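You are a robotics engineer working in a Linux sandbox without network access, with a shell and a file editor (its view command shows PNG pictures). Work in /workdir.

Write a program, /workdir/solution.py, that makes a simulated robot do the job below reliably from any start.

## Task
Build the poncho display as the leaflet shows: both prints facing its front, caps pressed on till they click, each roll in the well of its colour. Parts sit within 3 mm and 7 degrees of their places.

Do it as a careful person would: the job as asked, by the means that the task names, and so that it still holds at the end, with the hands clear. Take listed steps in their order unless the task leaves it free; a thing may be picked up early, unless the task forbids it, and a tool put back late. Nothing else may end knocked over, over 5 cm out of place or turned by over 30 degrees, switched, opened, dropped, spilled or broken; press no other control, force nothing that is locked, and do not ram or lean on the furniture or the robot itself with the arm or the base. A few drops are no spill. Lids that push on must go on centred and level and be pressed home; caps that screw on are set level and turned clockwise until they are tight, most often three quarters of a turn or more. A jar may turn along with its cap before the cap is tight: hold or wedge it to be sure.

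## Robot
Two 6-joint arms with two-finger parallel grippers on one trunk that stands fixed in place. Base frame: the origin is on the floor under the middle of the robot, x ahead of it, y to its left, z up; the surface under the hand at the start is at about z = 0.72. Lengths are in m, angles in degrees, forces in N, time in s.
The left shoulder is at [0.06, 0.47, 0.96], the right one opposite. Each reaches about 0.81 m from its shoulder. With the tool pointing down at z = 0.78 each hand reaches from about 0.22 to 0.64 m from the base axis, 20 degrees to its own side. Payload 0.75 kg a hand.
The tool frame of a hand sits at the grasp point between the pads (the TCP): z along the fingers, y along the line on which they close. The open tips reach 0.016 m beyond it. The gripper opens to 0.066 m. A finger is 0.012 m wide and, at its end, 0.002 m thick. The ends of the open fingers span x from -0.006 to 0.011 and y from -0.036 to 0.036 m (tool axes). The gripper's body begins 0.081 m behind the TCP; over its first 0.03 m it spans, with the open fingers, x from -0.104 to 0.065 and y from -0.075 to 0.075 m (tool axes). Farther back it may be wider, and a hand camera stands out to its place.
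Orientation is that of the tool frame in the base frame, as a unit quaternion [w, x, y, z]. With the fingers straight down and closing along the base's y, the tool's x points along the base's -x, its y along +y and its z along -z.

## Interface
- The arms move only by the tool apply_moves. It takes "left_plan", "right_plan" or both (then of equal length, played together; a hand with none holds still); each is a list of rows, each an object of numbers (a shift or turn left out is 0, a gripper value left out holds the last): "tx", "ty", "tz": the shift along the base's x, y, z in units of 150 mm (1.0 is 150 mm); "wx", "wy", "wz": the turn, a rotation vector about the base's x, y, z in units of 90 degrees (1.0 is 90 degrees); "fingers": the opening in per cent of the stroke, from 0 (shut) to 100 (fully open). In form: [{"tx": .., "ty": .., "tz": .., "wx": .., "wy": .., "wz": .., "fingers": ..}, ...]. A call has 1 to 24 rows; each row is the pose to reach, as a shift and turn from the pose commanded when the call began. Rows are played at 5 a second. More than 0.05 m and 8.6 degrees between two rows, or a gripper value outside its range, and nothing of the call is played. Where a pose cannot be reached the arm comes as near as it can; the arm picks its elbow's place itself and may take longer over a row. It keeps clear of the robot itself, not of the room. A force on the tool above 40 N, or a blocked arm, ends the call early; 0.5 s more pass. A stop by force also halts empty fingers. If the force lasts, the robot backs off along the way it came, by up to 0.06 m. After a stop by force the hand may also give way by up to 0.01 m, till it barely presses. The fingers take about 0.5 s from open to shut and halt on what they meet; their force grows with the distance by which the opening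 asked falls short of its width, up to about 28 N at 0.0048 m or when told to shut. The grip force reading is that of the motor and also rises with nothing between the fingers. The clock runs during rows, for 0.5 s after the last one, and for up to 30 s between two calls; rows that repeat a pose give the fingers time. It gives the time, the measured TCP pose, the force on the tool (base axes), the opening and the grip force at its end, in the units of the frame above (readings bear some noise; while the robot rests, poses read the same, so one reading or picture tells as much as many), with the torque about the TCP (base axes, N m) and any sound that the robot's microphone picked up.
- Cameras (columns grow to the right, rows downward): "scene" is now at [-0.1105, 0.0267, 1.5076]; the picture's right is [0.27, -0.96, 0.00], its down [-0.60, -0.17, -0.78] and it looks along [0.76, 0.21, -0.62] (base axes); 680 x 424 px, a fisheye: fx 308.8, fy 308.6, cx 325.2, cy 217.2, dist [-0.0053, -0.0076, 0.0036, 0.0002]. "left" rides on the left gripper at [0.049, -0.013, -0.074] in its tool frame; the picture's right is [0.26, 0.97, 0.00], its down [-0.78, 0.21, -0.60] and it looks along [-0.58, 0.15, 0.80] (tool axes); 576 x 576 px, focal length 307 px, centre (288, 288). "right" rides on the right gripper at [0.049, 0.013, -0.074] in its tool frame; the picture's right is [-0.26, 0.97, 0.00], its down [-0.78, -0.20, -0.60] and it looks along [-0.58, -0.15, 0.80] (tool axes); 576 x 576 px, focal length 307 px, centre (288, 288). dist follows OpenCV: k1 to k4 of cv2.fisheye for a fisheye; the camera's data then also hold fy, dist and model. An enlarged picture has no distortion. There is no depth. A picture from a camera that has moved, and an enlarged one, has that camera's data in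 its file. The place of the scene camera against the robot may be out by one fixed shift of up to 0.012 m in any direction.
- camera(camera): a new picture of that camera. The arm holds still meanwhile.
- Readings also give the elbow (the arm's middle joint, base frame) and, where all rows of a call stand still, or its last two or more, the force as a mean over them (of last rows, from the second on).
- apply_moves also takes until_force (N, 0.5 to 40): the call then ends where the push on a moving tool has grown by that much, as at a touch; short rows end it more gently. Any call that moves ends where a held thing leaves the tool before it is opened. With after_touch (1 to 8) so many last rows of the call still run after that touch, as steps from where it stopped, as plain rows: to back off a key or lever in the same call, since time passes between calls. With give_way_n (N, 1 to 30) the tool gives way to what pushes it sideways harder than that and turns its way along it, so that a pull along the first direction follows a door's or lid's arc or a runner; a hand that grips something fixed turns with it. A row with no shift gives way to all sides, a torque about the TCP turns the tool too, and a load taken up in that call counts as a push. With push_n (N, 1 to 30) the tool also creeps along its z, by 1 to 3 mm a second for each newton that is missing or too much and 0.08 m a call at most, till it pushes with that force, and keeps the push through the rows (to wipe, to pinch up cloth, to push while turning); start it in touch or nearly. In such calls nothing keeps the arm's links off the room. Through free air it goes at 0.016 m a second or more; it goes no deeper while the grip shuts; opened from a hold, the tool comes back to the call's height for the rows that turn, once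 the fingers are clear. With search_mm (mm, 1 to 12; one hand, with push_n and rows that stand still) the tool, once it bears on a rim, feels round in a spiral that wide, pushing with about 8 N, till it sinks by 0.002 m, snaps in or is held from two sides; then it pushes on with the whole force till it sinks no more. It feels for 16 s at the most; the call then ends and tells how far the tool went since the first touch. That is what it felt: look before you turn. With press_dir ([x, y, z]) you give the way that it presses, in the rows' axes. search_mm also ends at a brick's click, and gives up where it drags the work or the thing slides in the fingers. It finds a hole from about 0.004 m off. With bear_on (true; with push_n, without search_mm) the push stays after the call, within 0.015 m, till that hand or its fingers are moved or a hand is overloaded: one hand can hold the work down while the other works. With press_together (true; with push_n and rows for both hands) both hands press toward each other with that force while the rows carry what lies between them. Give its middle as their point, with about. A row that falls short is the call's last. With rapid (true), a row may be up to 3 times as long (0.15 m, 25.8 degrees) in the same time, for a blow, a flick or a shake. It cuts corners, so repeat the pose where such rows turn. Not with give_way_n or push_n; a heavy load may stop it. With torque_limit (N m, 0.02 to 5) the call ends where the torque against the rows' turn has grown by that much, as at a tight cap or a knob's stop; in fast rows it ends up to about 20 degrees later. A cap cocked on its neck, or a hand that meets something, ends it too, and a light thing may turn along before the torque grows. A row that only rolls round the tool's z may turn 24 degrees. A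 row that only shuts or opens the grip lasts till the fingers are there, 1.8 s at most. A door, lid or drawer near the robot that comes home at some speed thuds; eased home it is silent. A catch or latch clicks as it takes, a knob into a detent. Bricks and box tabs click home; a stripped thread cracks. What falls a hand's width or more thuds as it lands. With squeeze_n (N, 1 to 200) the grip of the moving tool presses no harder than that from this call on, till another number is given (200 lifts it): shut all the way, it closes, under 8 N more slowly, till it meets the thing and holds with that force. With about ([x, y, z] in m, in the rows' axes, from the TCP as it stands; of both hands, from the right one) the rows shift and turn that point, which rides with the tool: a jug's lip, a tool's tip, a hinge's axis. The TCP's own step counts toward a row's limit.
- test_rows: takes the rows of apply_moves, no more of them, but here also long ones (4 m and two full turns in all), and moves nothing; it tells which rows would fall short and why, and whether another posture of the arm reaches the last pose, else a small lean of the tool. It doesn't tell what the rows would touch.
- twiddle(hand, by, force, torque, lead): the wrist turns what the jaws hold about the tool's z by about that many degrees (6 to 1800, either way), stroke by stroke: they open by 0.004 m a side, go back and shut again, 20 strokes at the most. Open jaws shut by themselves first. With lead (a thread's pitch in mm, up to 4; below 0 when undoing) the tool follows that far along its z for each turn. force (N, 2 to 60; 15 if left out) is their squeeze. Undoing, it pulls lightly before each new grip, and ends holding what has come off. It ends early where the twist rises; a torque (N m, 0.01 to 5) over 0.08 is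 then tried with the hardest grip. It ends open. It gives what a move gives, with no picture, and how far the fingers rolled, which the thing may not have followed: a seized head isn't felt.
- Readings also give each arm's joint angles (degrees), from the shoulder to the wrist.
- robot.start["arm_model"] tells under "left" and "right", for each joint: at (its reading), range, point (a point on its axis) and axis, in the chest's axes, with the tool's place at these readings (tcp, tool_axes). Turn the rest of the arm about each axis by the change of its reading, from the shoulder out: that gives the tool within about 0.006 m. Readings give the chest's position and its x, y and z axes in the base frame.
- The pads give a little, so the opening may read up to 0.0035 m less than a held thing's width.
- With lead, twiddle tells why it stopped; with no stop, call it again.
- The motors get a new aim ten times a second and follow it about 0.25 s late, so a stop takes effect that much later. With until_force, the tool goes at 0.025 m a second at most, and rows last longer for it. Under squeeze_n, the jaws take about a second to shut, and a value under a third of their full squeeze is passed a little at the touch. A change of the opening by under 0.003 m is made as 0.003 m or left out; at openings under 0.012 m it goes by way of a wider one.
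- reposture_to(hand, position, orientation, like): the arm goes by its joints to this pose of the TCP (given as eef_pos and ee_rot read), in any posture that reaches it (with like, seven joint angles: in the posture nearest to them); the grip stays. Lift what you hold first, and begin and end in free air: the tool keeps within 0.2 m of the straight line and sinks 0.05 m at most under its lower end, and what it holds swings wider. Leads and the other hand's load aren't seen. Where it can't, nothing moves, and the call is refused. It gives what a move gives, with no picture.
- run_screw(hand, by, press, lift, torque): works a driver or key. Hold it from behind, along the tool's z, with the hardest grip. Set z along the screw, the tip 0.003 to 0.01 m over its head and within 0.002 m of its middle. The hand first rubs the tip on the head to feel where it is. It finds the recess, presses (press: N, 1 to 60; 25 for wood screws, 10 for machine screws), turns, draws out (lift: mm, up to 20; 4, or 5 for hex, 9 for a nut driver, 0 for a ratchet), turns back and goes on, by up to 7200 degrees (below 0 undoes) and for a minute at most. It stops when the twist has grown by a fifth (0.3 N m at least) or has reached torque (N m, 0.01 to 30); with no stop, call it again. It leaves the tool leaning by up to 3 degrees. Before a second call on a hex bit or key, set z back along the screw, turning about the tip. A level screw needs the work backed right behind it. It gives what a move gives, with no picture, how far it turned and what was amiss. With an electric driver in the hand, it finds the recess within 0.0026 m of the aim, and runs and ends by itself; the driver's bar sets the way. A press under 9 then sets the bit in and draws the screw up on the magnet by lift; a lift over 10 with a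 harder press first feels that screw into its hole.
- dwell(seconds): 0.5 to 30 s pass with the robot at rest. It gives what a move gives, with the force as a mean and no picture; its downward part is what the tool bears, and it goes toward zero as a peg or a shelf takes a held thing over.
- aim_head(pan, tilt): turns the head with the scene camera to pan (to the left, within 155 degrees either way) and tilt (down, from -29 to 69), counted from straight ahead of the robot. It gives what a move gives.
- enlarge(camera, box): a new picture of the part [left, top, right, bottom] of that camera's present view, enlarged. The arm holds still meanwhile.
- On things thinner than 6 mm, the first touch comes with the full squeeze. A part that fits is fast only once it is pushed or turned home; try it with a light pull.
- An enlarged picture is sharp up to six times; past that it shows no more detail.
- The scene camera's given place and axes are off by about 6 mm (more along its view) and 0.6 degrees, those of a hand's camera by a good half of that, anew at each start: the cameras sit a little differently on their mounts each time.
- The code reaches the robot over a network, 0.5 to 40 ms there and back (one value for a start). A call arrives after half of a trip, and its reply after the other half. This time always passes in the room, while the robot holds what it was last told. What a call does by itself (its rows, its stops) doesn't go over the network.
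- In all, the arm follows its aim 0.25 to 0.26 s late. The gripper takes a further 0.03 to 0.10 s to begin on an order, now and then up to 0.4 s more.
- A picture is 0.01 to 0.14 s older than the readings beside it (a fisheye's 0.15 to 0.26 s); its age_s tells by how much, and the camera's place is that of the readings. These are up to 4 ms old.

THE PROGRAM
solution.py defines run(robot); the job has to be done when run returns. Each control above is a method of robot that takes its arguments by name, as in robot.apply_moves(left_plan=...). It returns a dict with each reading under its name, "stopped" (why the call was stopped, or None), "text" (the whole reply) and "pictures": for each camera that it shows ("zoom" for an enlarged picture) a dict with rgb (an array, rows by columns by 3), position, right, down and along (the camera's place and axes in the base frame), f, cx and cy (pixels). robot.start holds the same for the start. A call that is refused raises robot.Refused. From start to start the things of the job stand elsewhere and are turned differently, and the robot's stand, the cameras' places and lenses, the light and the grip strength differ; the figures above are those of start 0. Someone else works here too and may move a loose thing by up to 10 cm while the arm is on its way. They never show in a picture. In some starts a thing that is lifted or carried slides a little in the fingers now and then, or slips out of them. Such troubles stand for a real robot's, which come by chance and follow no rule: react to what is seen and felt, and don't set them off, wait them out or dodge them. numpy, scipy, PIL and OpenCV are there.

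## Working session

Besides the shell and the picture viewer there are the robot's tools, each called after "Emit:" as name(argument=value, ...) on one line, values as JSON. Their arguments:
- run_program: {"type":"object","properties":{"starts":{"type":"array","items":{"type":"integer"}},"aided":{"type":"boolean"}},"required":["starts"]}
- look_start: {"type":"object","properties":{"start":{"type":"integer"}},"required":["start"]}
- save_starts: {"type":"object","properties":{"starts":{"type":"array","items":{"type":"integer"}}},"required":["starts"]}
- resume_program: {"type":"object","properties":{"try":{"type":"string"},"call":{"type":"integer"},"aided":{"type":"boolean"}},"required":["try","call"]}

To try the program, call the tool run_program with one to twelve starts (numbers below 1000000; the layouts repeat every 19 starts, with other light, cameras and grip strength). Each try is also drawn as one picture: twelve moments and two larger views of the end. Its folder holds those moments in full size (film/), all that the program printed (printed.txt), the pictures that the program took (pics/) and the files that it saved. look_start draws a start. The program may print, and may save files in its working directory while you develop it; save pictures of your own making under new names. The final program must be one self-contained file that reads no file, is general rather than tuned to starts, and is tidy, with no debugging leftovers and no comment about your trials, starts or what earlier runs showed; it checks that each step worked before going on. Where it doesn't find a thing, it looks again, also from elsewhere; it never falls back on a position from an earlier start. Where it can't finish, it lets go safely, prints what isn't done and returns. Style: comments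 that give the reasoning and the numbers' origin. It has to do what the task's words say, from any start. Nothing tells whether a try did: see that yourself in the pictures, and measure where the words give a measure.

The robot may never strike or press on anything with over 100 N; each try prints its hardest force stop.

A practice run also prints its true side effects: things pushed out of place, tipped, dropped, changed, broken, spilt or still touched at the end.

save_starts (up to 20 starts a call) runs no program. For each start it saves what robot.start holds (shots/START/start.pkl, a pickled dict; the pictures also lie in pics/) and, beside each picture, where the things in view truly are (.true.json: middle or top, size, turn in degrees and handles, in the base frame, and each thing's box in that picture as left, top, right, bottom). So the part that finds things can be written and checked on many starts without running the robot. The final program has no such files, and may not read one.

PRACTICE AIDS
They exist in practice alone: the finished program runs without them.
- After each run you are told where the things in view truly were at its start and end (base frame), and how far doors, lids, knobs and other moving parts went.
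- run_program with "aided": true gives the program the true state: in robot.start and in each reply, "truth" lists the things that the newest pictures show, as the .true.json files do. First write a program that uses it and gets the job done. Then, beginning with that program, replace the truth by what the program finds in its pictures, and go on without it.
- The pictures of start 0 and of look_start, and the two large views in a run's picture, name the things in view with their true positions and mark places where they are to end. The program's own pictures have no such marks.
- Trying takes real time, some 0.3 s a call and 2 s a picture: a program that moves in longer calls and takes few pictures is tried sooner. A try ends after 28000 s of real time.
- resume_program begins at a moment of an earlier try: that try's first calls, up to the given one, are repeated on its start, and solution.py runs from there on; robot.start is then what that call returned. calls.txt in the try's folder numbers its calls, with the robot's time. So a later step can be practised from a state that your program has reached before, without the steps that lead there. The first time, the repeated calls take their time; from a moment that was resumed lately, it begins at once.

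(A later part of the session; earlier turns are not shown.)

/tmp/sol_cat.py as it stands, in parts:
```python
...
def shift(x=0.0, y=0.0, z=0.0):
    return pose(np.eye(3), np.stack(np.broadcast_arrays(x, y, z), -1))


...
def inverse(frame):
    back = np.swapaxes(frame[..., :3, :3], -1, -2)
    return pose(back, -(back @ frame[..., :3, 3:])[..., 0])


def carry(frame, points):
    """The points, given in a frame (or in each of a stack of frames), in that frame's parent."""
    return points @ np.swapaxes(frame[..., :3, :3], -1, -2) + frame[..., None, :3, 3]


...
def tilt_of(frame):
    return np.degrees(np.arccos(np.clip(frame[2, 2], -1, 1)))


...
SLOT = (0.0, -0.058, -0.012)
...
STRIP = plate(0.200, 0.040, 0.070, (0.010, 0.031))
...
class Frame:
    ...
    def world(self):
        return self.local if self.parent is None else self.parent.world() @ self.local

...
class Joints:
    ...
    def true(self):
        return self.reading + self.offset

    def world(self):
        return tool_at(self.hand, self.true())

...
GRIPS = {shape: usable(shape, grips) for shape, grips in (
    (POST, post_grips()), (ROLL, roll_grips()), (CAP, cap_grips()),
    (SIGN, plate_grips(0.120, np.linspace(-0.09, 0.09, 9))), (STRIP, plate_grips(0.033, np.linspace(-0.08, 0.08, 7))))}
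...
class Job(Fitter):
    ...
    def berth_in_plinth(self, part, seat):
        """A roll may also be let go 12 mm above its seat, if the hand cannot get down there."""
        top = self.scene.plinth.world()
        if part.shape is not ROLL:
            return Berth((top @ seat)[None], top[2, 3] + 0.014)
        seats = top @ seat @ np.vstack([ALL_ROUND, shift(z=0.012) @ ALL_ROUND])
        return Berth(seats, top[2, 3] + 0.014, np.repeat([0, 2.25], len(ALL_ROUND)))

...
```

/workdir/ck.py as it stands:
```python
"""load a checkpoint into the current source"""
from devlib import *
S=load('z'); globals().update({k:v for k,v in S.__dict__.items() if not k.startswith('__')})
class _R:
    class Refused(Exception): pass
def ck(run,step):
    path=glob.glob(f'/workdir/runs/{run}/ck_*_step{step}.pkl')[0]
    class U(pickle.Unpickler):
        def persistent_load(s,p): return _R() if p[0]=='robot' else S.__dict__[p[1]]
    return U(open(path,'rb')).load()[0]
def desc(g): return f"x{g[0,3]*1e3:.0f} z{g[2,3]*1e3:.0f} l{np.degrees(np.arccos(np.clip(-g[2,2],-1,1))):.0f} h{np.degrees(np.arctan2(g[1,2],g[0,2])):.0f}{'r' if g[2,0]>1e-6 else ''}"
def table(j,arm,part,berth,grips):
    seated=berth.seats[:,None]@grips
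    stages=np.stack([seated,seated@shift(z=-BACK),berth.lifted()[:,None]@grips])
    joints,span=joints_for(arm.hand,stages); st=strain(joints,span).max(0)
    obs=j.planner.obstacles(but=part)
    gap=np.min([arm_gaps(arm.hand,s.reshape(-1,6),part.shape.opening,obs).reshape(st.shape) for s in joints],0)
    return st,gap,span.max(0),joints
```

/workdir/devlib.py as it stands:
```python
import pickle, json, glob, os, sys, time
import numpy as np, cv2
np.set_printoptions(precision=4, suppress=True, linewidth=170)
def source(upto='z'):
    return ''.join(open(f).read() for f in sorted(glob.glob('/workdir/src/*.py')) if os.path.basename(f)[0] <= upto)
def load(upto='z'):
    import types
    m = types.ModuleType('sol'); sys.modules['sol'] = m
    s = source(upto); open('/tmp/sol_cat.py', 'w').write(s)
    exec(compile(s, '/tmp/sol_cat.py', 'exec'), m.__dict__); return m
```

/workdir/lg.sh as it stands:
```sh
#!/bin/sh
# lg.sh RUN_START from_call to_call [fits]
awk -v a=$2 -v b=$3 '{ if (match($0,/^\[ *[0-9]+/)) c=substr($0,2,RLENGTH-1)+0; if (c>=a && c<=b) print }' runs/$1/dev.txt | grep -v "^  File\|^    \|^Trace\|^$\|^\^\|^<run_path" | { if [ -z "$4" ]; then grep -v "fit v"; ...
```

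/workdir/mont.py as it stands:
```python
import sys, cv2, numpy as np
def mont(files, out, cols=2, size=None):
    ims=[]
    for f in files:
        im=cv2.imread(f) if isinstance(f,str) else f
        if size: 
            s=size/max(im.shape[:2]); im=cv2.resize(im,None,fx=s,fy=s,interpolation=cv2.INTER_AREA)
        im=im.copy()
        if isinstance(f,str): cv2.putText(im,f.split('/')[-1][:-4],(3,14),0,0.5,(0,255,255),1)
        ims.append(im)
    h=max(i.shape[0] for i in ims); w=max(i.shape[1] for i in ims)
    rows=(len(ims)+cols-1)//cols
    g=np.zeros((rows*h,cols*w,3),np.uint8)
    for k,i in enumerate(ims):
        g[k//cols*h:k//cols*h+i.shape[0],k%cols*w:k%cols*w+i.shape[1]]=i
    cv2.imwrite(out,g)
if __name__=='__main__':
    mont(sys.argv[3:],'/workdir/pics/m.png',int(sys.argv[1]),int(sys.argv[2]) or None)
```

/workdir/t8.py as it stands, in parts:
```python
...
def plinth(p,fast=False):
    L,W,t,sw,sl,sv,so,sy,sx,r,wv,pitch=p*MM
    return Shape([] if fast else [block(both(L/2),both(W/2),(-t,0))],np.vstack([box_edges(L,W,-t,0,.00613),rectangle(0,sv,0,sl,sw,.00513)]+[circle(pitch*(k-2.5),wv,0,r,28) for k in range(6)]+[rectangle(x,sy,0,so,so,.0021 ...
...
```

```bash
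cd /workdir && cat > a7.py <<'EOF'
from ck import *
j=ck('014_start22',9); sc=j.scene
b=sc.board.world(); print('board',b[:3,3],tilt_of(b),'top under cap',carry(b,carry(inverse(b),sc.caps[0].world()[None,:3,3])*(1,1,0)), sc.caps[0].world()[:3,3], tilt_of(sc.plinth.world()))
for i in range(19):
    tr=json.load(open(f'/workdir/shots/{i}/pics/000_scene.true.json'))['things']
    print(i,[t['centre'][2] for t in tr if 'cap' in t['name'] or 'poncho' in t['name'] and 'roll' in t['name'] or 'board' in t['name'] or 'plinth' in t['name']], [(t['name'][:6],t['centre'][:2],t['yaw']) for t in tr if 'plinth' in t['name'] or 'strip' in t['name']])
j=ck('014_start33',10); sc=j.scene
part=sc.strip; grips=GRIPS[STRIP][0]; b=j.berth_in_plinth(part,shift(*SLOT))
for arm in sc.arms:
    st,gap,span,J=table(j,arm,part,b,grips); span=span[0]
    for k in np.argsort(span)[:6]: print(arm.hand,desc(grips[k]),span[k].round(3),np.degrees(J[0,0,k]).round(),(gap[0,k]*1e3).round(1))
EOF
python3 a7.py
```

```text
board [0.4471 0.0386 0.7292] 0.5624996188900591 top under cap [[ 0.3372 -0.314   0.731 ]] [ 0.3372 -0.314   0.729 ] 0.12525320002011656
0 [0.749, 0.776, 0.776, 0.776, 0.776, 0.776, 0.776, 0.746, 0.746, 0.733] [('displa', [0.493, 0.007], 82.0), ('shelf ', [0.335, -0.012], -91.0)]
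1 [0.749, 0.776, 0.776, 0.776, 0.776, 0.776, 0.776, 0.746, 0.746, 0.733] [('displa', [0.522, 0.04], -91.0), ('shelf ', [0.335, 0.046], -91.0)]
2 [0.749, 0.776, 0.776, 0.776, 0.776, 0.776, 0.776, 0.746, 0.746, 0.733] [('displa', [0.456, 0.043], 84.0), ('shelf ', [0.283, 0.014], -91.0)]
3 [0.749, 0.776, 0.776, 0.776, 0.776, 0.776, 0.776, 0.746, 0.746, 0.733] [('displa', [0.487, 0.055], 75.0), ('shelf ', [0.339, 0.044], -92.0)]
4 [0.749, 0.776, 0.776, 0.776, 0.776, 0.776, 0.776, 0.746, 0.746, 0.733] [('displa', [0.543, -0.042], -90.0), ('shelf ', [0.378, -0.043], -90.0)]
5 [0.749, 0.776, 0.776, 0.776, 0.776, 0.776, 0.776, 0.746, 0.746, 0.733] [('displa', [0.439, -0.01], -90.0), ('shelf ', [0.274, -0.011], -90.0)]
6 [0.749, 0.776, 0.776, 0.776, 0.776, 0.776, 0.776, 0.746, 0.746, 0.733] [('displa', [0.496, 0.037], 104.0), ('shelf ', [0.285, 0.01], -90.0)]
7 [0.749, 0.776, 0.776, 0.776, 0.776, 0.776, 0.776, 0.746, 0.746, 0.733] [('displa', [0.486, 0.116], -60.0), ('shelf ', [0.325, 0.093], -90.0)]
8 [0.749, 0.776, 0.776, 0.776, 0.776, 0.776, 0.776, 0.746, 0.746, 0.733] [('displa', [0.55, 0.01], -90.0), ('shelf ', [0.385, 0.01], -90.0)]
9 [0.749, 0.776, 0.776, 0.776, 0.776, 0.776, 0.776, 0.746, 0.746, 0.733] [('displa', [0.446, 0.01], -91.0), ('shelf ', [0.281, 0.014], -91.0)]
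10 [0.749, 0.776, 0.776, 0.776, 0.776, 0.776, 0.776, 0.746, 0.746, 0.733] [('displa', [0.419, 0.04], -90.0), ('shelf ', [0.28, 0.057], -91.0)]
11 [0.749, 0.776, 0.776, 0.776, 0.776, 0.776, 0.776, 0.746, 0.746, 0.733] [('displa', [0.479, 0.024], 73.0), ('shelf ', [0.335, 0.003], -91.0)]
12 [0.749, 0.776, 0.776, 0.776, 0.776, 0.776, 0.776, 0.746, 0.746, 0.733] [('displa', [0.548, -0.01], -88.0), ('shelf ', [0.327, -0.054], -89.0)]
13 [0.749, 0.776, 0.776, 0.776, 0.776, 0.776, 0.776, 0.746, 0.746, 0.733] [('displa', [0.454, -0.01], -91.0), ('shelf ', [0.289, -0.008], -91.0)]
14 [0.749, 0.776, 0.776, 0.776, 0.776, 0.776, 0.776, 0.746, 0.746, 0.733] [('displa', [0.567, 0.033], 70.0), ('shelf ', [0.389, 0.048], -90.0)]
15 [0.749, 0.776, 0.776, 0.776, 0.776, 0.776, 0.776, 0.746, 0.746, 0.733] [('displa', [0.46, -0.039], -86.0), ('shelf ', [0.275, -0.018], -89.0)]
16 [0.749, 0.776, 0.776, 0.776, 0.776, 0.776, 0.776, 0.746, 0.746, 0.733] [('displa', [0.504, 0.016], -92.0), ('shelf ', [0.339, 0.022], -92.0)]
17 [0.749, 0.776, 0.776, 0.776, 0.776, 0.776, 0.776, 0.746, 0.746, 0.733] [('displa', [0.489, -0.006], 109.0), ('shelf ', [0.277, 0.001], -91.0)]
18 [0.749, 0.776, 0.776, 0.776, 0.776, 0.776, 0.776, 0.746, 0.746, 0.733] [('displa', [0.599, -0.077], -94.0), ('shelf ', [0.373, -0.11], -90.0)]
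left x80 z33 l66 h180 0.571 [  18.   69.   50.   75.   65. -112.] -9.3
left x80 z33 l66 h180r 0.571 [18. 69. 50. 75. 65. 68.] -9.2
left x80 z33 l55 h180 0.573 [  20.   65.   49.   62.   62. -102.] -3.2
left x80 z33 l55 h180r 0.573 [20. 65. 49. 62. 62. 78.] -12.5
left x80 z33 l44 h180r 0.579 [22. 64. 46. 48. 62. 90.] -10.0
left x80 z33 l44 h180 0.579 [ 22.  64.  46.  48.  62. -90.] 4.8
right x-80 z33 l66 h-0r 0.58 [25. 71. 45. 77. 57. 74.] -4.2
right x-80 z33 l66 h0 0.58 [  25.   71.   45.   77.   57. -106.] 3.4
right x-80 z33 l55 h0 0.585 [ 27.  69.  41.  61.  55. -92.] 5.8
right x-80 z33 l55 h-0r 0.585 [27. 69. 41. 61. 55. 88.] 4.9
right x-53 z33 l66 h0 0.593 [ 27.  76.  35.  74.  56. -99.] -10.7
right x-53 z33 l66 h-0r 0.593 [27. 76. 35. 74. 56. 81.] -4.1
```

```bash
cd /workdir; grep -n "STEP\|Trouble:\|PLINTH_PLACE" runs/014_start37/dev.txt | cut -c1-150 | head -30
```

```text
1:[  0     0s] STEP 1 survey []
82:[ 21     4s] STEP 2 calibrate ['left']
100:[ 37    56s] STEP 3 calibrate ['right']
119:[ 54    86s] STEP 4 read_wells []
122:[ 56    86s] STEP 5 place_plinth []
123:[ 57    86s] PLINTH_PLACE plinth at [0.593, -0.08, 0.769] yaw -94 tilt 0 -> [0.477, -0.078] -90 0.1s cpu
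205:[136   180s] PLINTH_PLACE plinth at [0.477, -0.078, 0.769] yaw -92 tilt 0 -> [0.477, -0.078] -90 0.1s cpu
207:[136   180s] STEP 6 fit_post [0]
328:[181   267s] STEP 7 fit_post [1]
405:[208   317s] STEP 8 fit_sign []
616:<run_path>.Trouble: the sign does not go in
704:[296   486s] STEP 9 fit_cap [0]
774:<run_path>.Trouble: the cap does not click
795:[346   570s] STEP 10 fit_cap [1]
867:<run_path>.Trouble: stopped in row 5 (right hand): the held thing left the tool; the commanded pose is now the measured one
878:[383   616s] STEP 11 fit_strip []
981:[426   685s] STEP 12 place_plinth []
985:[428   685s] PLINTH_PLACE plinth at [0.477, -0.077, 0.769] yaw -92 tilt 0 -> [0.476, -0.076] -90 0.1s cpu
993:[428   685s] STEP 13 fit_roll [4]
1075:[469   761s] STEP 14 fit_roll [5]
1157:[512   840s] STEP 15 fit_roll [3]
1213:[538   884s] STEP 16 fit_roll [2]
1268:[561   922s] STEP 17 fit_roll [1]
1323:[584   964s] STEP 18 fit_roll [0]
1378:[608  1002s] STEP 19 withdraw []
1384:[612  1010s] STEP 20 inspect []
```

```bash
cd /workdir && ./lg.sh 014_start37 208 297 | cut -c1-135
```

```text
[208 317s] CONFIRM plinth 46
[208 317s] CONFIRM post 60
[208 317s] CONFIRM post 62
[208 317s] SITS post True [0.1 -0.2 0.6 0.1 0. -0.1]
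[208 317s] CHECKPOINT step7 cpu 58
[208 317s] STEP 8 fit_sign []
[209 317s] SITS sign False [254.8 -31.7 -40.3 -0.1 -0.3 -88.2]
[209 317s] LEG sign cost 3.3 right home [x68 z120 lean44 head180 rolled]
[211 330s] r move 13.2s to [0.386,-0.332,0.886] err [0.9 0.7 -0.6] w=25.9 F=[-0.4,1.8,3.2]
[213 330s] CONFIRM sign 238
[214 333s] r move 2.9s to [0.416,-0.331,0.849] err [-1.2 -0.9 -0.6] w=25.9 F=[-7.4,-2.6,4.1]
[215 334s] GRIP right 0 -> 4.1
[216 337s] r move 3.0s to [0.415,-0.331,0.879] err [-0.6 0.5 -2.6] w=4.1 F=[2.0,3.7,-5.1]
[218 337s] CONFIRM sign 184 grip [x69 z120 lean44 head180 rolled] [-33.4 -0.4 134.3]
[221 352s] r move 14.9s to [0.524,-0.147,1.049] err [0.7 -1.3 -2.2] w=4.1 F=[-16.1,-7.1,-6.2]
[222 354s] r move 1.8s to [0.525,-0.153,1.039] err [0. 0.9 -2.6] w=4.1 F=[3.1,1.5,3.9]
[224 354s] CONFIRM sign 156 grip [x69 z120 lean48 head180 rolled] [-42.9 -0. 131.2]
[224 354s] CONFIRM post 72
[224 354s] CONFIRM post 62
[227 360s] CONFIRM sign 43 grip [x68 z120 lean59 head-180 rolled] [-67.5 0.6 120.5]
[227 360s] CONFIRM post 66
[227 360s] CONFIRM post 41
[227 360s] HEIGHT_OVER sign 5.0 rel [14.4 -3.5 -19.5 0.5 -10.4 0.7]
[227 360s] HEIGHT_OVER sign 5.0 rel [14.4 -3.5 -19.5 0.5 -10.4 0.7]
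[228 362s] r move 2.4s to [0.522,-0.143,1.025] err [0.3 0.6 -1. ] w=4.1 F=[2.3,1.7,-5.0]
[229 365s] r move 2.7s to [0.525,-0.157,1.039] err [0.4 -0.1 -1.9] w=4.1 F=[2.0,-0.4,4.3]
[231 365s] CONFIRM sign 158 grip [x70 z117 lean60 head180 rolled] [-67.3 0.1 119.1]
[231 365s] CONFIRM post 55
[231 365s] CONFIRM post 60
[234 371s] CONFIRM sign 84 grip [x72 z117 lean71 head180 rolled] [-86.1 0.1 106.9]
[234 371s] CONFIRM post 56
[234 371s] CONFIRM post 7
[234 371s] HEIGHT_OVER sign 6.0 rel [9.6 -2.1 -16.6 0.8 -9.5 0.9]
[234 371s] HEIGHT_OVER sign 6.0 rel [9.6 -2.1 -16.6 0.8 -9.5 0.9]
[235 374s] r move 2.7s to [0.523,-0.143,1.024] err [0.4 0.4 0.8] w=4.1 F=[3.3,1.0,-5.3]
[236 376s] r move 2.0s to [0.525,-0.148,1.045] err [-0. 1. -3.3] w=4.1 F=[2.6,0.0,4.3]
[238 376s] CONFIRM sign 195 grip [x70 z115 lean71 head180 rolled] [-86.5 0.1 103.4]
[238 376s] CONFIRM post 48
[238 376s] CONFIRM post 51
[241 382s] CONFIRM sign 197 grip [x70 z115 lean71 head180 rolled] [-86.6 -0.2 103.5]
[241 382s] CONFIRM post 50
[241 382s] CONFIRM post 57
[241 382s] HEIGHT_OVER sign -14.2 rel [-0. -0.5 -15.1 -0.6 -0.4 0.1]
[242 384s] r move 2.3s to [0.524,-0.149,1.012] err [0.4 0.6 -3.8] w=4.1 F=[15.8,4.1,-2.8]
[242 384s] HEIGHT_OVER sign -5.5 rel [-0.1 0.1 -6.1 -0.1 -0.3 0.1]
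[242 384s] HEIGHT_OVER sign -5.5 rel [-0.1 0.1 -6.1 -0.1 -0.3 0.1]
[243 388s] r move 3.9s to [0.524,-0.149,0.897] err [1.8 1.9 17.7] w=4.1 F=[-9.5,-3.5,20.2]
[243 388s] HEIGHT_OVER sign 20.7 rel [-4.8 3.4 17.3 0.5 1.4 -0.6]
[244 393s] r push [0. 0. -0.] err [1.6 3.6 17.4] w=4.1 F=[7.0,1.8,6.5]
[244 393s] HEIGHT_OVER sign 19.3 rel [-5.8 2.8 16.7 0.6 1.1 -0.1]
[245 397s] r push [0. 0. -0.] err [0.6 3.2 10.3] w=4.1 F=[9.4,2.9,0.8]
[245 397s] HEIGHT_OVER sign 9.2 rel [-3.6 1.7 8.6 0.8 0.2 0.3]
[247 397s] CONFIRM sign 158 grip [x70 z115 lean72 head-180 rolled] [-87.8 -0.5 102.6]
[247 397s] CONFIRM post 56
[247 397s] CONFIRM post 5
[247 397s] HEIGHT_OVER sign -114.9 rel [-1.2 1.9 -115.6 0.4 -0.3 0.6]
[248 400s] r move 2.6s to [0.523,-0.148,0.897] err [3.1 1.5 11.2] w=4.1 F=[7.5,0.8,12.2]
[248 400s] HEIGHT_OVER sign 12.5 rel [-3.5 4. 10.3 0.3 0.9 -0.2]
[249 405s] r push [0. 0. -0.] err [1. 2.8 11.2] w=4.1 F=[10.5,1.8,3.7]
[249 405s] HEIGHT_OVER sign 11.7 rel [-4.2 2.7 10.1 1. 0.7 0.2]
[250 410s] r push [0. 0. -0.] err [0.7 3. 10.8] w=4.1 F=[6.9,0.7,3.0]
[250 410s] HEIGHT_OVER sign 9.8 rel [-3.6 2.4 9.2 1.2 0.3 0.4]
[252 410s] CONFIRM sign 163 grip [x70 z115 lean73 head180 rolled] [-89.6 -1.2 100.9]
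[252 410s] CONFIRM post 59
[252 410s] CONFIRM post 27
[252 410s] HEIGHT_OVER sign -113.2 rel [-2.1 2.2 -115.1 0.8 -0.8 0.2]
[252 410s] HEIGHT_OVER sign -113.2 rel [-2.1 2.2 -115.1 0.8 -0.8 0.2]
[252 410s] HEIGHT_OVER sign -113.2 rel [-2.1 2.2 -115.1 0.8 -0.8 0.2]
[253 414s] r move 4.6s to [0.524,-0.145,1.033] err [-1.4 0.8 -2.9] w=4.1 F=[3.1,1.2,-8.0]
[254 416s] r move 2.0s to [0.523,-0.143,1.044] err [0.1 0.2 -4.4] w=4.1 F=[4.4,0.7,3.0]
[256 416s] CONFIRM sign 204 grip [x70 z115 lean73 head180 rolled] [-89.5 -0.3 100.4]
[256 416s] CONFIRM post 39
[256 416s] CONFIRM post 65
[259 422s] CONFIRM sign 200 grip [x70 z115 lean73 head180 rolled] [-89.3 -0.1 100.5]
[259 422s] CONFIRM post 49
[259 422s] CONFIRM post 64
[259 422s] HEIGHT_OVER sign -13.3 rel [-0.5 -0.2 -13.5 0.2 -0.1 0.1]
[260 424s] r move 2.1s to [0.525,-0.149,1.012] err [0.9 0.5 0.4] w=4.1 F=[-3.7,-0.4,-5.6]
[260 424s] HEIGHT_OVER sign -1.4 rel [-0.1 0.9 -1.8 0.2 -0.2 0.2]
[260 424s] HEIGHT_OVER sign -1.4 rel [-0.1 0.9 -1.8 0.2 -0.2 0.2]
[261 428s] r move 4.2s to [0.525,-0.149,0.896] err [3.5 2. 20.5] w=4.1 F=[0.0,-1.4,19.0]
[261 428s] HEIGHT_OVER sign 24.6 rel [-5.5 4.8 20.5 0.1 1.7 -1. ]
[262 433s] r push [0. 0. -0.] err [0.6 4.3 14.5] w=4.1 F=[10.1,2.4,4.3]
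[262 433s] HEIGHT_OVER sign 15.8 rel [-6.1 2.2 13.7 0.9 0.9 0.1]
[263 438s] r push [0. 0. -0.] err [1.3 4.4 14.5] w=4.1 F=[9.1,1.0,6.3]
[263 438s] HEIGHT_OVER sign 15.4 rel [-6. 2.8 13.4 0.9 0.8 0.1]
[265 438s] CONFIRM sign 157 grip [x70 z115 lean75 head180 rolled] [-92.3 -1.7 97.9]
[265 438s] CONFIRM post 60
[265 438s] CONFIRM post 28
[265 438s] HEIGHT_OVER sign -110.0 rel [0.3 0.6 -112. 0. -0.9 0.2]
[266 440s] r move 2.6s to [0.526,-0.146,0.897] err [1.5 2.7 17. ] w=4.1 F=[-7.4,-2.6,19.5]
[266 440s] HEIGHT_OVER sign 20.1 rel [-5.6 1.4 16.8 0. 1.4 -0. ]
[267 445s] r push [0. 0. -0.] err [1. 3.1 17. ] w=4.3 F=[10.0,1.7,5.6]
[267 445s] HEIGHT_OVER sign 19.0 rel [-5.3 1.8 16.4 0.5 1.1 0.1]
[268 450s] r push [0. 0. -0.] err [1. 3.3 16.6] w=4.3 F=[9.8,1.7,6.8]
[268 450s] HEIGHT_OVER sign 17.3 rel [-4.8 1.9 15.5 0.5 0.7 0. ]
[270 450s] CONFIRM sign 161 grip [x70 z115 lean77 head180 rolled] [-96.2 -2.9 93.8]
[270 450s] CONFIRM post 57
[270 450s] CONFIRM post 31
[270 450s] HEIGHT_OVER sign -106.1 rel [1. -0.6 -110.5 -0. -1.9 0.1]
[270 450s] HEIGHT_OVER sign -106.1 rel [1. -0.6 -110.5 -0. -1.9 0.1]
[270 450s] HEIGHT_OVER sign -106.1 rel [1. -0.6 -110.5 -0. -1.9 0.1]
[271 455s] r move 4.6s to [0.527,-0.143,1.031] err [-0.1 2.3 -3.6] w=4.1 F=[1.2,1.0,-7.9]
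[271 455s] TROUBLE Traceback (most recent call last):
[272 457s] r move 2.0s to [0.527,-0.14,1.058] err [-0.1 0.9 -2.9] w=4.1 F=[1.6,0.7,-8.2]
[274 457s] CONFIRM blue roll 46
[274 457s] SITS sign False [-5.9 0.6 168.9 -0.8 -1.9 0.5]
[274 457s] LEG sign cost 4.6 right home [x70 z115 lean77 head180 rolled]
[275 459s] r move 2.4s to [0.524,-0.149,1.043] err [-0.5 0.1 -3.2] w=4.1 F=[17.5,4.8,-2.8]
[276 461s] r move 1.8s to [0.527,-0.151,1.033] err [-1. 0.6 -1.7] w=4.1 F=[2.4,0.4,3.7]
[278 461s] CONFIRM sign 183 grip [x70 z114 lean78 head180 rolled] [-96.2 -0.4 93.2]
[278 461s] CONFIRM post 24
[278 461s] CONFIRM post 67
[281 466s] CONFIRM sign 210 grip [x70 z115 lean76 head180 rolled] [-93.4 0.1 96.6]
[281 466s] CONFIRM post 34
[281 466s] CONFIRM post 63
[281 466s] HEIGHT_OVER sign 1.6 rel [-1.9 1.8 -4.8 0.4 2.7 -0.8]
[281 466s] HEIGHT_OVER sign 1.6 rel [-1.9 1.8 -4.8 0.4 2.7 -0.8]
[282 469s] r move 2.6s to [0.527,-0.15,1.023] err [-1.1 1.6 -2.3] w=4.1 F=[5.5,1.0,-6.9]
[283 471s] r move 1.8s to [0.527,-0.151,1.033] err [-0.4 0.6 -3.7] w=4.1 F=[2.1,1.3,1.9]
[285 471s] CONFIRM sign 207 grip [x70 z115 lean75 head180 rolled] [-93. 0.2 97.1]
[285 471s] CONFIRM post 22
[285 471s] CONFIRM post 67
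[288 477s] CONFIRM sign 205 grip [x70 z115 lean75 head180 rolled] [-93. -0.1 97. ]
[288 477s] CONFIRM post 37
[288 477s] CONFIRM post 57
[288 477s] HEIGHT_OVER sign -12.9 rel [0.4 -0.7 -13.3 -0.3 -0.2 -0.4]
[289 479s] r move 2.2s to [0.526,-0.15,1.011] err [-1.7 -0.3 -1.7] w=4.1 F=[-13.0,-3.4,-0.3]
[289 479s] HEIGHT_OVER sign -3.5 rel [0.6 -2.1 -3.9 -0.1 -0.1 0.1]
[289 479s] HEIGHT_OVER sign -3.5 rel [0.6 -2.1 -3.9 -0.1 -0.1 0.1]
[290 482s] r move 3.4s to [0.526,-0.15,0.926] err [0.1 -0. -2.1] w=4.1 F=[1.4,-0.1,2.5]
[290 482s] HEIGHT_OVER sign -3.4 rel [-0.4 -0.1 -3.9 -0.1 0.2 -0.1]
[290 482s] HEIGHT_OVER sign -3.4 rel [-0.4 -0.1 -3.9 -0.1 0.2 -0.1]
[292 482s] CONFIRM sign 173 grip [x70 z115 lean75 head180 rolled] [-93.3 -0.2 96.8]
[292 482s] CONFIRM post 42
[292 482s] CONFIRM post 34
[292 482s] HEIGHT_OVER sign -96.6 rel [0.1 -0.8 -97.1 -0.1 0.2 0. ]
[292 482s] HEIGHT_OVER sign -96.6 rel [0.1 -0.8 -97.1 -0.1 0.2 0. ]
[293 484s] GRIP right 26 -> 26.2
[294 486s] r move 2.1s to [0.525,-0.198,0.936] err [0.6 0.2 -2.6] w=26.2 F=[13.5,2.9,-6.6]
[296 486s] CONFIRM plinth 113
[296 486s] CONFIRM sign 160
[296 486s] SITS sign True [0. -0. 0.1 -0.3 0.1 0.1]
[296 486s] CHECKPOINT step8 cpu 83
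[296 486s] STEP 9 fit_cap [0]
```

```bash
cd /workdir && ./lg.sh 014_start37 318 347 | cut -c1-150
```

```text
[318 522s] r move 1.5s to [0.53,0.059,0.928] err [0.9 1.8 0.7] w=30.0 F=[7.3,8.1,6.1]
[318 522s] HEIGHT_OVER cap 1.8 rel [-1.1 1.7 1.7 0.4 -0. -0.1]
[320 522s] CONFIRM cap 18 grip [x1 z20 lean49 head105] [12.6 0.4 16.5]
[320 522s] CONFIRM post 15
[320 522s] HEIGHT_OVER cap 2.1 rel [0.6 1.1 1.7 1.2 0.7 -0.2]
[321 524s] GRIP right 54 -> 54.0
[322 526s] r move 2.2s to [0.502,0.034,0.958] err [-0.5 0.7 -2.1] w=54.0 F=[12.0,16.9,-1.8]
[324 526s] CONFIRM post 19
[324 526s] CONFIRM cap 36
[324 526s] SITS cap True [-0.2 0.2 1.5 0.6 0.1 30. ]
[325 532s] r move 5.4s to [0.279,-0.411,1.094] err [-0.2 0.2 -1.3] w=54.0 F=[7.6,2.5,3.9]
[326 536s] l move 4.4s to [0.526,0.07,0.972] err [1. 0.6 1.3] w=17.8 F=[-8.3,7.8,-0.4]
[327 538s] l move 2.2s to [0.526,0.07,0.942] err [-0.1 0.2 0.3] w=18.0 F=[1.9,-1.0,5.8]
[328 540s] l push [0. 0. -3.] err [-1.1 2.3 -3.6] w=18.0 F=[-7.6,8.7,2.1]
[329 541s] l push [0. 0. -6.] err [-1.4 2.4 -4.1] w=18.0 F=[8.1,-4.6,0.1]
[330 542s] l push [0. 0. -9.] err [-3. 4.2 -6.6] w=18.0 F=[-0.4,-0.3,1.7]
[331 544s] l push [0. 0. -12.] err [-5.6 6.8 -12.4] w=17.8 F=[-3.2,2.9,2.0]
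[332 545s] l push [0. 0. -0.] err [-0.3 0.2 0.3] w=17.8 F=[5.1,-3.0,-4.5]
[333 547s] l move 1.9s to [0.526,0.07,0.977] err [-1. -1.2 -0.9] w=17.8 F=[2.8,-2.7,-6.2]
[333 547s] LOSE cap at [0.533,0.063,0.909] yaw -62 tilt 1
[333 547s] TROUBLE Traceback (most recent call last):
[334 548s] GRIP left 30 -> 29.8
[335 550s] l move 1.9s to [0.513,0.083,1.007] err [-1.5 0.7 -2. ] w=29.8 F=[15.7,-13.2,1.1]
[337 550s] CONFIRM plinth 91
[338 555s] l move 4.8s to [0.279,0.411,1.094] err [0.2 1.6 0. ] w=29.8 F=[6.6,-2.9,3.7]
[339 555s] CONFIRM cap 32
[339 555s] SITS cap True [-0.5 0.3 0.7 0.4 0.3 30. ]
[339 555s] SITS cap True [-0.5 0.3 0.7 0.4 0.3 30. ]
[340 560s] l move 4.6s to [0.526,0.07,0.972] err [0.2 0.8 1.1] w=17.8 F=[-12.6,11.6,-3.0]
[341 562s] l move 2.2s to [0.526,0.07,0.942] err [0.7 0.7 0.6] w=18.0 F=[1.3,-0.5,4.2]
[342 563s] l push [0. 0. -3.] err [0.2 2.9 -4.7] w=18.0 F=[-1.0,2.8,4.2]
[343 565s] l push [0. 0. -6.] err [-1.3 3.1 -5.2] w=18.0 F=[4.7,-2.3,-1.6]
[344 566s] text: apply_moves ['heard: snap'] None
[344 566s] l push [0. 0. -9.] err [-2.8 4.2 -7.3] w=18.0 F=[10.4,-7.9,4.8]
[345 568s] l push [0. 0. -0.] err [-1. 1.3 -2.1] w=18.0 F=[3.1,-1.9,-5.6]
[346 570s] l move 2.0s to [0.526,0.07,0.977] err [-0.7 -0.1 -0.8] w=17.8 F=[2.2,-1.5,-6.5]
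[346 570s] CHECKPOINT step9 cpu 89
[346 570s] STEP 10 fit_cap [1]
```

```bash
cd /workdir && for s in 19 22 23 24 26 33 35 37; do echo "== $s"; grep -h "LEG sign\|HEIGHT_OVER sign" runs/014_start$s/dev.txt | sed 's/ [0-9.]*s cpu//; s/  */ /g' | uniq | awk '/LEG/{print; n=0; next} {n++; if (n<=1 || $0 ~ /sign [0-9]\.[0-9] rel/) print}' | cut -c1-120 | head -8; done
```

```text
== 19
[170 242s] LEG sign cost 5.8 right shift [x0 z120 lean11 head-0 rolled] -> [x-45 z120 lean33 head-0 rolled]
[189 276s] LEG sign cost 0.6 right home [x-45 z120 lean33 head1 rolled]
[197 295s] HEIGHT_OVER sign -12.4 rel [ -1.3 0.3 -12.8 -0. 0.2 0.1]
== 22
[208 292s] LEG sign cost 6.3 right shift [x-23 z120 lean0 head179] -> [x-45 z120 lean33 head-0 rolled]
[227 326s] LEG sign cost 0.7 right home [x-45 z120 lean33 head-0 rolled]
[235 346s] HEIGHT_OVER sign -12.8 rel [ -1. -0.2 -13.3 0.2 0.2 0.1]
== 23
[210 294s] LEG sign cost 5.0 right home [x68 z120 lean55 head-180 rolled]
[228 335s] HEIGHT_OVER sign -15.2 rel [ 1.4 -0.5 -15.9 -0.6 -0.3 -0.3]
== 24
[119 202s] LEG sign cost 2.2 right home [x68 z120 lean44 head180 rolled]
[137 242s] HEIGHT_OVER sign -13.2 rel [ 1.3 0. -13.4 -0.3 -0.1 0.1]
== 26
[233 321s] LEG sign cost 4.7 right home [x68 z120 lean55 head180 rolled]
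[251 358s] HEIGHT_OVER sign -14.0 rel [ 0.9 0.8 -14.5 -0.1 -0.2 0.3]
== 33
[204 289s] LEG sign cost 8.7 right shift [x0 z120 lean0 head-180] -> [x-68 z120 lean44 head-0 rolled]
[223 323s] LEG sign cost 1.0 right home [x-67 z119 lean44 head0 rolled]
[230 336s] HEIGHT_OVER sign -14.1 rel [ -1.4 -0.2 -14.6 0.1 0.2 0.2]
== 35
[182 274s] LEG sign cost 2.5 right home [x67 z120 lean44 head180 rolled]
[200 314s] HEIGHT_OVER sign 2.3 rel [ 19.6 -3.8 -22.8 -0.4 -10.6 -0.4]
== 37
[209 317s] LEG sign cost 3.3 right home [x68 z120 lean44 head180 rolled]
[227 360s] HEIGHT_OVER sign 5.0 rel [ 14.4 -3.5 -19.5 0.5 -10.4 0.7]
[234 371s] HEIGHT_OVER sign 6.0 rel [ 9.6 -2.1 -16.6 0.8 -9.5 0.9]
[245 397s] HEIGHT_OVER sign 9.2 rel [-3.6 1.7 8.6 0.8 0.2 0.3]
[250 410s] HEIGHT_OVER sign 9.8 rel [-3.6 2.4 9.2 1.2 0.3 0.4]
[274 457s] LEG sign cost 4.6 right home [x70 z115 lean77 head180 rolled]
[281 466s] HEIGHT_OVER sign 1.6 rel [-1.9 1.8 -4.8 0.4 2.7 -0.8]
```

```bash
cd /workdir && for s in 19 22 23 24 26 33 35 37; do echo "== $s"; awk '/STEP.*fit_cap/{on=1} /STEP.*fit_strip/{on=0} on && (/push \[/ || /heard/ || /LEG cap.*home/ || /SITS cap True/)' runs/014_start$s/dev.txt | sed 's/ [0-9.]*s cpu//; s/  */ /g; s/\[ /[/g; s/push \[0. 0. /p[/; s/ w=.*//; s/^\[[0-9]* [0-9]*s\]//; s/text: apply_moves//; s/LEG cap cost//' | grep -v "p\[-0.\]" | tr '\n' ';' | cut -c1-900; echo; done
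```

```text
== 19
  8.0 right home [x1 z21 lean50 head105]; SITS cap True [-0.5 0.1 1.7 0.4 0.3 60. ]; l p[-3.] err [0.9 -0.6 2.6]; l p[-6.] err [0.3 -1. 1.4]; l p[-9.] err [0.7 -0.7 1.4]; l p[-12.] err [-2.1 2.2 1.5];  ['heard: snap'] None; l p[-15.] err [-0.3 0.8 -0. ];  1.3 right home [x0 z20 lean10 head-75];  ['heard: snap'] None; SITS cap True [0.6 -0.6 1.3 -0.1 0. 75. ];

== 22
  0.0 left home [x1 z19 lean0 head-60]; SITS cap True [0.1 0.1 1.7 0.4 -0.2 60. ]; l p[-3.] err [0. -0.8 1.4]; l p[-6.] err [-0.7 0.4 1. ]; l p[-9.] err [0.9 -0. 0.5];  ['heard: snap'] None; l p[-12.] err [-0.9 0.7 -0.8]; SITS cap True [-0.5 1.1 -0.2 0.3 -0. -0.6];

== 23
  5.0 left home [x0 z21 lean20 head135]; SITS cap True [-0.1 0. 1.3 -0.5 -0.1 -90. ]; l p[-3.] err [0.8 -0.5 1.6]; l p[-6.] err [-0.3 0.9 0.7];  ['heard: snap'] None; l p[-9.] err [-0.6 2. -1.6];  3.8 right home [x-0 z21 lean20 head-60]; SITS cap True [-0.1 -0.1 1.4 -0.1 0. 15. ]; r p[-3.] err [1.3 -0.4 1. ]; r p[-6.] err [-1.3 -1.6 -0.5]; r p[-9.] err [0.3 -1.2 -0.4]; r p[-12.] err [-3.3 -3.7 -0.6];  ['heard: snap'] None; r p[-15.] err [-0.6 -3. -1.8];

== 24
  1.8 left home [x0 z20 lean10 head-75]; SITS cap True [-0.1 -0.2 1.3 0.1 0.1 120. ]; l p[-3.] err [-0.8 1.4 -1.6]; SITS cap True [-0.1 -0.2 1.3 0.1 0.1 120. ]; SITS cap True [-0.1 -0.2 1.3 0.1 0.1 120. ]; l p[-3.] err [0. 0.1 1.6]; l p[-6.] err [-0.2 1.2 0.4]; l p[-9.] err [-0.1 1.2 0.2];  ['heard: snap'] None; l p[-12.] err [-0.2 1.6 -1.4];  2.3 right home [x-0 z20 lean10 head-105];  2.1 right home [x-0 z20 lean10 head-105]; SITS cap True [-0.1 -0.1 1.1 0.4 0. 90. ]; r p[-3.] err [0.5 -0.6 0.8]; r p[-6.] err [1.6 -1.4 -0.2];  ['heard: snap'] None; r p[-9.] err [-0.4 -1.8 -1.9];

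== 26
  4.1 left home [x-1 z20 lean10 head-135]; SITS cap True [0.2 0.5 1.1 -0. 0.1 135. ]; l p[-3.] err [-0. -0.5 2.1]; l p[-6.] err [0.6 -1. 1.7];  ['heard: snap'] None; l p[-9.] err [0.4 -0.4 -0.5];  3.4 right home [x0 z21 lean20 head165]; SITS cap True [0. -0.1 1.3 -0.3 0.1 150. ]; r p[-3.] err [0.7 -0.5 0.5]; r p[-6.] err [-0.4 -0.6 -0.4]; r p[-9.] err [0.9 -0.2 -0.4]; r p[-12.] err [-2.9 -3.2 -0.4];  ['heard: snap'] None; r p[-15.] err [-1.3 -1.5 -2.2];

== 33
  3.5 left home [x-2 z22 lean30 head-30]; SITS cap True [0.2 -0.6 1.8 0.2 0. 30. ];  ['heard: snap'] None; l p[-3.] err [-0.5 1.5 4.1];  2.5 right home [x0 z21 lean20 head-105]; SITS cap True [-0.1 -0.4 1.1 -0.1 -0.3 105. ]; r p[-3.] err [1. -0.9 1.4]; r p[-6.] err [0.9 -1. 1.3]; r p[-9.] err [1. -1.3 1.2]; r p[-12.] err [-1.1 -3.8 1.4];  ['heard: snap'] None; r p[-15.] err [0.4 -2.9 0.3];

== 35
  0.7 left home [x1 z20 lean10 head-45];  ['heard: snap'] None; SITS cap True [0.3 0.1 1.5 0.2 -0.2 60. ];  4.5 right home [x-1 z20 lean10 head150]; SITS cap True [0. -0.1 2. -0.3 -0.4 -165. ]; r p[-3.] err [0.4 -0.5 1.4]; r p[-6.] err [0.8 -0.7 0.9];  ['heard: snap'] None; r p[-9.] err [0.2 -1. -1.2];

== 37
  7.5 right home [x1 z21 lean50 head105]; SITS cap True [-0.2 0.2 1.5 0.6 0.1 30. ]; l p[-3.] err [-1.1 2.3 -3.6]; l p[-6.] err [-1.4 2.4 -4.1]; l p[-9.] err [-3. 4.2 -6.6]; l p[-12.] err [-5.6 6.8 -12.4]; SITS cap True [-0.5 0.3 0.7 0.4 0.3 30. ]; SITS cap True [-0.5 0.3 0.7 0.4 0.3 30. ]; l p[-3.] err [0.2 2.9 -4.7]; l p[-6.] err [-1.3 3.1 -5.2];  ['heard: snap'] None; l p[-9.] err [-2.8 4.2 -7.3];  1.2 right home [x-1 z20 lean10 head135]; SITS cap True [0.1 0.1 1.4 0.2 0.3 -150. ]; r p[-3.] err [1.8 -0.5 1.8]; r p[-6.] err [0.5 -2.4 1.3];  ['heard: snap'] None; r p[-9.] err [1.5 -1.8 -1.3];
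```

```bash
cd /workdir && for s in 19 22 23 24 26 33 35 37; do echo "== $s $(awk '/STEP.*inspect/{on=1} on && /SITS cap/' runs/014_start$s/dev.txt | sed 's/ [0-9.]*s cpu//; s/  */ /g; s/^\[[^]]*\]//' | tr '\n' ' ')"; done; n=$(grep "heard" runs/014_start35/dev.txt | head -1 | sed 's/^\[ *\([0-9]*\).*/\1/'); ./lg.sh 014_start35 $((n-8)) $((n+12)) | cut -c1-140;  n=$(grep "heard" runs/014_start33/dev.txt | head -1 | sed 's/^\[ *\([0-9]*\).*/\1/'); ./lg.sh 014_start33 $((n-4)) $((n+4)) | cut -c1-140; tail -5 runs/014_start35/calls.txt | cut -c1-200
```

```text
== 19  SITS cap True [-0.7 1.5 0.3 -1.2 -0.4 -0. ]  SITS cap True [ 0.8 -3. 0.1 1.3 -0. -0.3] 
== 22  SITS cap True [-0.5 1.1 -0.2 0.3 -0. -0.6] 
== 23  SITS cap True [-0.7 0.8 -0.6 -0.3 -0.1 0.1]  SITS cap True [-0.2 -0.8 -0.2 -0.3 0.3 0.5] 
== 24  SITS cap True [-0.5 0.9 -0.6 0.3 0.1 -0.5]  SITS cap True [-0.3 -0.5 0.1 0. 0.1 1.1] 
== 26  SITS cap True [-1. 1.1 -0.5 -0.2 -0. -0.3]  SITS cap True [-0.2 0. 0.9 0.1 0.2 -0.7] 
== 33  SITS cap True [-0.7 1.2 0.6 -0.1 -0. -0.4]  SITS cap True [-0.3 0.2 0.5 -0.2 0.2 -2.7] 
== 35  SITS cap True [-0.4 2.1 -0.2 -0.1 -0. -0.6]  SITS cap True [ 0.1 -1.1 -0.4 0.1 0.1 0.2] 
== 37  SITS cap True [-0.3 1.4 -0.1 -0.3 -0.1 0.6]  SITS cap True [-0.3 -1. -0.9 0.3 -0.2 0.9] 
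[246 386s] l move 1.1s to [0.505,0.143,0.948] err [-1.1 0.4 0.3] w=30.0 F=[20.4,-13.2,1.7]
[247 387s] l move 1.4s to [0.505,0.143,0.941] err [-0. -0.2 -0.1] w=30.0 F=[1.5,-1.0,4.9]
[249 387s] CONFIRM cap 28 grip [x2 z21 lean10 head-47] [5.7 -0.1 20.1]
[249 387s] CONFIRM post 75
[250 390s] l move 2.1s to [0.506,0.143,0.938] err [-1.1 0.2 0.7] w=30.0 F=[-13.8,9.5,-2.6]
[251 391s] l move 1.9s to [0.506,0.143,0.929] err [-0.3 -0.3 0.3] w=30.0 F=[2.2,-0.5,6.3]
[251 391s] HEIGHT_OVER cap 1.3 rel [-0.1 -0.4 1.3 0. -0. -0.3]
[253 391s] CONFIRM cap 30 grip [x2 z21 lean10 head-47] [5.9 -0. 20.3]
[253 391s] CONFIRM post 62
[253 391s] HEIGHT_OVER cap 1.2 rel [-0. -0. 1.2 0. 0. -0.2]
[254 394s] text: apply_moves ['heard: snap'] None
[254 394s] GRIP left 54 -> 53.6
[255 396s] l move 2.2s to [0.505,0.151,0.979] err [-0.6 0.3 -0.3] w=53.6 F=[1.6,-1.3,-5.8]
[257 396s] CONFIRM post 70
[257 396s] CONFIRM cap 58
[257 396s] SITS cap True [0.3 0.1 1.5 0.2 -0.2 60. ]
[258 400s] l move 3.2s to [0.505,0.146,0.974] err [-0.6 0.5 -0.3] w=17.8 F=[16.0,-11.3,1.6]
[259 402s] l move 2.1s to [0.505,0.146,0.944] err [0.1 -0. 1.7] w=18.1 F=[3.4,-1.9,7.3]
[261 405s] l move 1.9s to [0.505,0.146,0.979] err [-0.6 -0.2 -0.7] w=17.8 F=[2.5,-1.5,-7.2]
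[261 405s] CHECKPOINT step9 cpu 79
[261 405s] STEP 10 fit_cap [1]
[263 405s] CONFIRM plinth 92
[264 405s] CONFIRM orange roll 42
[264 405s] SITS cap False [-208.7 133.6 -175.8 -1.5 0.6 -85.4]
[264 405s] LEG cap cost 4.5 right home [x-1 z20 lean10 head150]
[265 410s] l move 5.1s to [0.279,0.411,1.094] err [0.1 0.1 -1.1] w=17.8 F=[6.6,-1.9,3.4]
[281 408s] CONFIRM post 26
[281 408s] CONFIRM cap 67
[281 408s] SITS cap True [0.2 -0.6 1.8 0.2 0. 30. ]
[282 411s] l move 3.0s to [0.484,0.181,0.974] err [-0.6 -0.9 0.2] w=17.9 F=[-13.0,7.4,-3.7]
[283 414s] l move 2.7s to [0.484,0.181,0.944] err [1.2 -0.8 1.7] w=17.3 F=[-6.6,3.8,5.9]
[284 415s] text: apply_moves ['heard: snap'] None
[284 415s] l push [0. 0. -3.] err [-0.5 1.5 4.1] w=17.7 F=[1.2,-1.5,0.0]
[285 417s] l push [0. 0. -0.] err [0.7 0. 1.9] w=18.2 F=[-6.8,3.3,2.5]
[286 419s] l move 1.9s to [0.485,0.181,0.979] err [-0.8 0. 0.8] w=17.7 F=[0.8,-0.7,-7.0]
[286 419s] CHECKPOINT step9 cpu 81
[286 419s] STEP 10 fit_cap [0]
[288 419s] CONFIRM plinth 27
[288 419s] SITS cap False [-185.9 76.5 -178.1 -0.2 0. -87.5]
[288 419s] LEG cap cost 2.5 right home [x0 z21 lean20 head-105]
486 753.6 s apply_moves
487 756.9 s apply_moves
488 757.0 s enlarge
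489 757.1 s enlarge
490 757.4 s enlarge
```

```bash
cd /workdir && ./lg.sh 014_start35 196 203 f | cut -c1-140; ./lg.sh 014_start37 222 227 f | cut -c1-140;
```

```text
[197 308s] fit v90 s sign n=306 share=0.90 d=[7. 0.8 -4. 0.2 -3.9 -0.2] 0.1s
[197 308s] fit v89 r sign n=115 share=0.93 d=[0.1 0. -0.2 0.1 0. 0.1] 0.1s
[197 308s] fit v90 s sign n=306 share=0.91 d=[7.1 0.7 -4. 0.2 -4. -0.4] 0.2s
[197 308s] fit v89 r sign n=115 share=0.93 d=[0.1 -0.1 -0.2 0.1 0.1 0.3] 0.0s
[197 308s] CONFIRM sign 172 grip [x70 z120 lean48 head180 rolled] [-41.9 -0. 132.1]
[197 308s] fit v90 s post n=198 share=0.68 d=[-0.2 -0.2 0. -0.1 0.1 0.1] 0.0s
[197 308s] fit v89 r post n=115 share=0.84 d=[0.8 3. -1.4 0.5 -0. -0.3] 0.0s
[197 308s] CONFIRM post 74
[197 308s] fit v90 s post n=181 share=0.71 d=[-0.1 0.1 0.1 0.5 0.1 -0.2] 0.0s
[197 308s] fit v89 r post n=0 share=0.00 d=[0. 0. 0. 0. 0. 0.] 0.0s
[197 308s] CONFIRM post 38
[200 314s] fit v92 s sign n=292 share=0.26 d=[2. -0.5 -2.9 -0.2 -0.5 -0.3] 0.1s
[200 314s] fit v91 r sign n=112 share=0.50 d=[3.9 1.3 -2.7 0.6 -1.7 0.3] 0.1s
[200 314s] fit v92 s sign n=331 share=0.48 d=[24.2 1. -10.7 0.2 -12. 0.1] 0.2s
[200 314s] fit v91 r sign n=139 share=0.94 d=[22.5 -0.1 -9.8 -0. -10.6 -0.2] 0.1s
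[200 314s] CONFIRM sign 54 grip [x70 z119 lean58 head-180 rolled] [-64.5 -0.1 121.8]
[200 314s] fit v92 s post n=203 share=0.66 d=[-0.2 -0. 0. -0.1 0. 0.1] 0.0s
[200 314s] fit v91 r post n=123 share=0.81 d=[-0. 0.4 0.2 0.1 0. -0.1] 0.0s
[200 314s] CONFIRM post 71
[200 314s] fit v92 s post n=145 share=0.76 d=[0. -0. 0.1 0.7 -0.4 -1. ] 0.0s
[200 314s] fit v91 r post n=0 share=0.00 d=[0. 0. 0. 0. 0. 0.] 0.0s
[200 314s] CONFIRM post 37
[200 314s] HEIGHT_OVER sign 2.3 rel [19.6 -3.8 -22.8 -0.4 -10.6 -0.4]
[200 314s] HEIGHT_OVER sign 2.3 rel [19.6 -3.8 -22.8 -0.4 -10.6 -0.4]
[201 317s] r move 2.5s to [0.497,-0.064,1.024] err [-1.4 0.6 -0.6] w=4.1 F=[2.6,1.6,-5.4]
[202 320s] r move 2.9s to [0.5,-0.073,1.037] err [-0.6 -0.7 -3.6] w=4.1 F=[2.1,0.9,4.0]
[222 354s] r move 1.8s to [0.525,-0.153,1.039] err [0. 0.9 -2.6] w=4.1 F=[3.1,1.5,3.9]
[224 354s] fit v85 s sign n=306 share=0.85 d=[8.9 -0.3 -4. -0. -4.3 0.3] 0.2s
[224 354s] fit v84 r sign n=107 share=0.95 d=[0.2 0.9 -0.5 0.3 -0.1 -0.2] 0.1s
[224 354s] fit v85 s sign n=306 share=0.84 d=[9.3 0.4 -4.6 0.1 -4.6 0. ] 0.3s
[224 354s] fit v84 r sign n=106 share=0.95 d=[0. 0.4 -0.3 0.2 0. 0. ] 0.0s
[224 354s] CONFIRM sign 156 grip [x69 z120 lean48 head180 rolled] [-42.9 -0. 131.2]
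[224 354s] fit v85 s post n=197 share=0.70 d=[-0.2 -0.1 0.1 -0.4 -0.3 0.6] 0.0s
[224 354s] fit v84 r post n=113 share=0.80 d=[0.2 0.7 0.2 0.4 0. -0.1] 0.0s
[224 354s] CONFIRM post 72
[224 354s] fit v85 s post n=186 share=0.83 d=[-0. 0.1 -0. 0.2 -0. 0.2] 0.0s
[224 354s] fit v84 r post n=0 share=0.00 d=[0. 0. 0. 0. 0. 0.] 0.0s
[224 354s] CONFIRM post 62
[227 360s] fit v87 s sign n=294 share=0.18 d=[4.1 0.3 -0.9 -0.1 -1.5 -0.1] 0.1s
[227 360s] fit v86 r sign n=102 share=0.63 d=[0.4 0.5 -0.7 -0. -0.2 -0.5] 0.1s
[227 360s] fit v87 s sign n=303 share=0.47 d=[26.7 -0.1 -10.1 -0.1 -13.1 0.4] 0.2s
[227 360s] fit v86 r sign n=130 share=0.90 d=[24.3 0.5 -11.3 0.5 -10.7 0.1] 0.1s
[227 360s] CONFIRM sign 43 grip [x68 z120 lean59 head-180 rolled] [-67.5 0.6 120.5]
[227 360s] fit v87 s post n=202 share=0.71 d=[-0. 0. -0. -0.1 -0. 0.4] 0.0s
[227 360s] fit v86 r post n=105 share=0.73 d=[0.2 -0.1 -0.1 -0. 0. -0.1] 0.0s
[227 360s] CONFIRM post 66
[227 360s] fit v87 s post n=165 share=0.75 d=[0. -0.3 0.2 -0.1 -3.3 -0.1] 0.0s
[227 360s] fit v86 r post n=0 share=0.00 d=[0. 0. 0. 0. 0. 0.] 0.0s
[227 360s] CONFIRM post 41
[227 360s] HEIGHT_OVER sign 5.0 rel [14.4 -3.5 -19.5 0.5 -10.4 0.7]
[227 360s] HEIGHT_OVER sign 5.0 rel [14.4 -3.5 -19.5 0.5 -10.4 0.7]
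```

```bash
cd /workdir && python3 rep.py 014_start37 2 800 85n 87n 84n 86n; ls runs/014_start35/film | tail -4
```

```text
08_422s.png
09_526s.png
10_697s.png
11_757s.png
```

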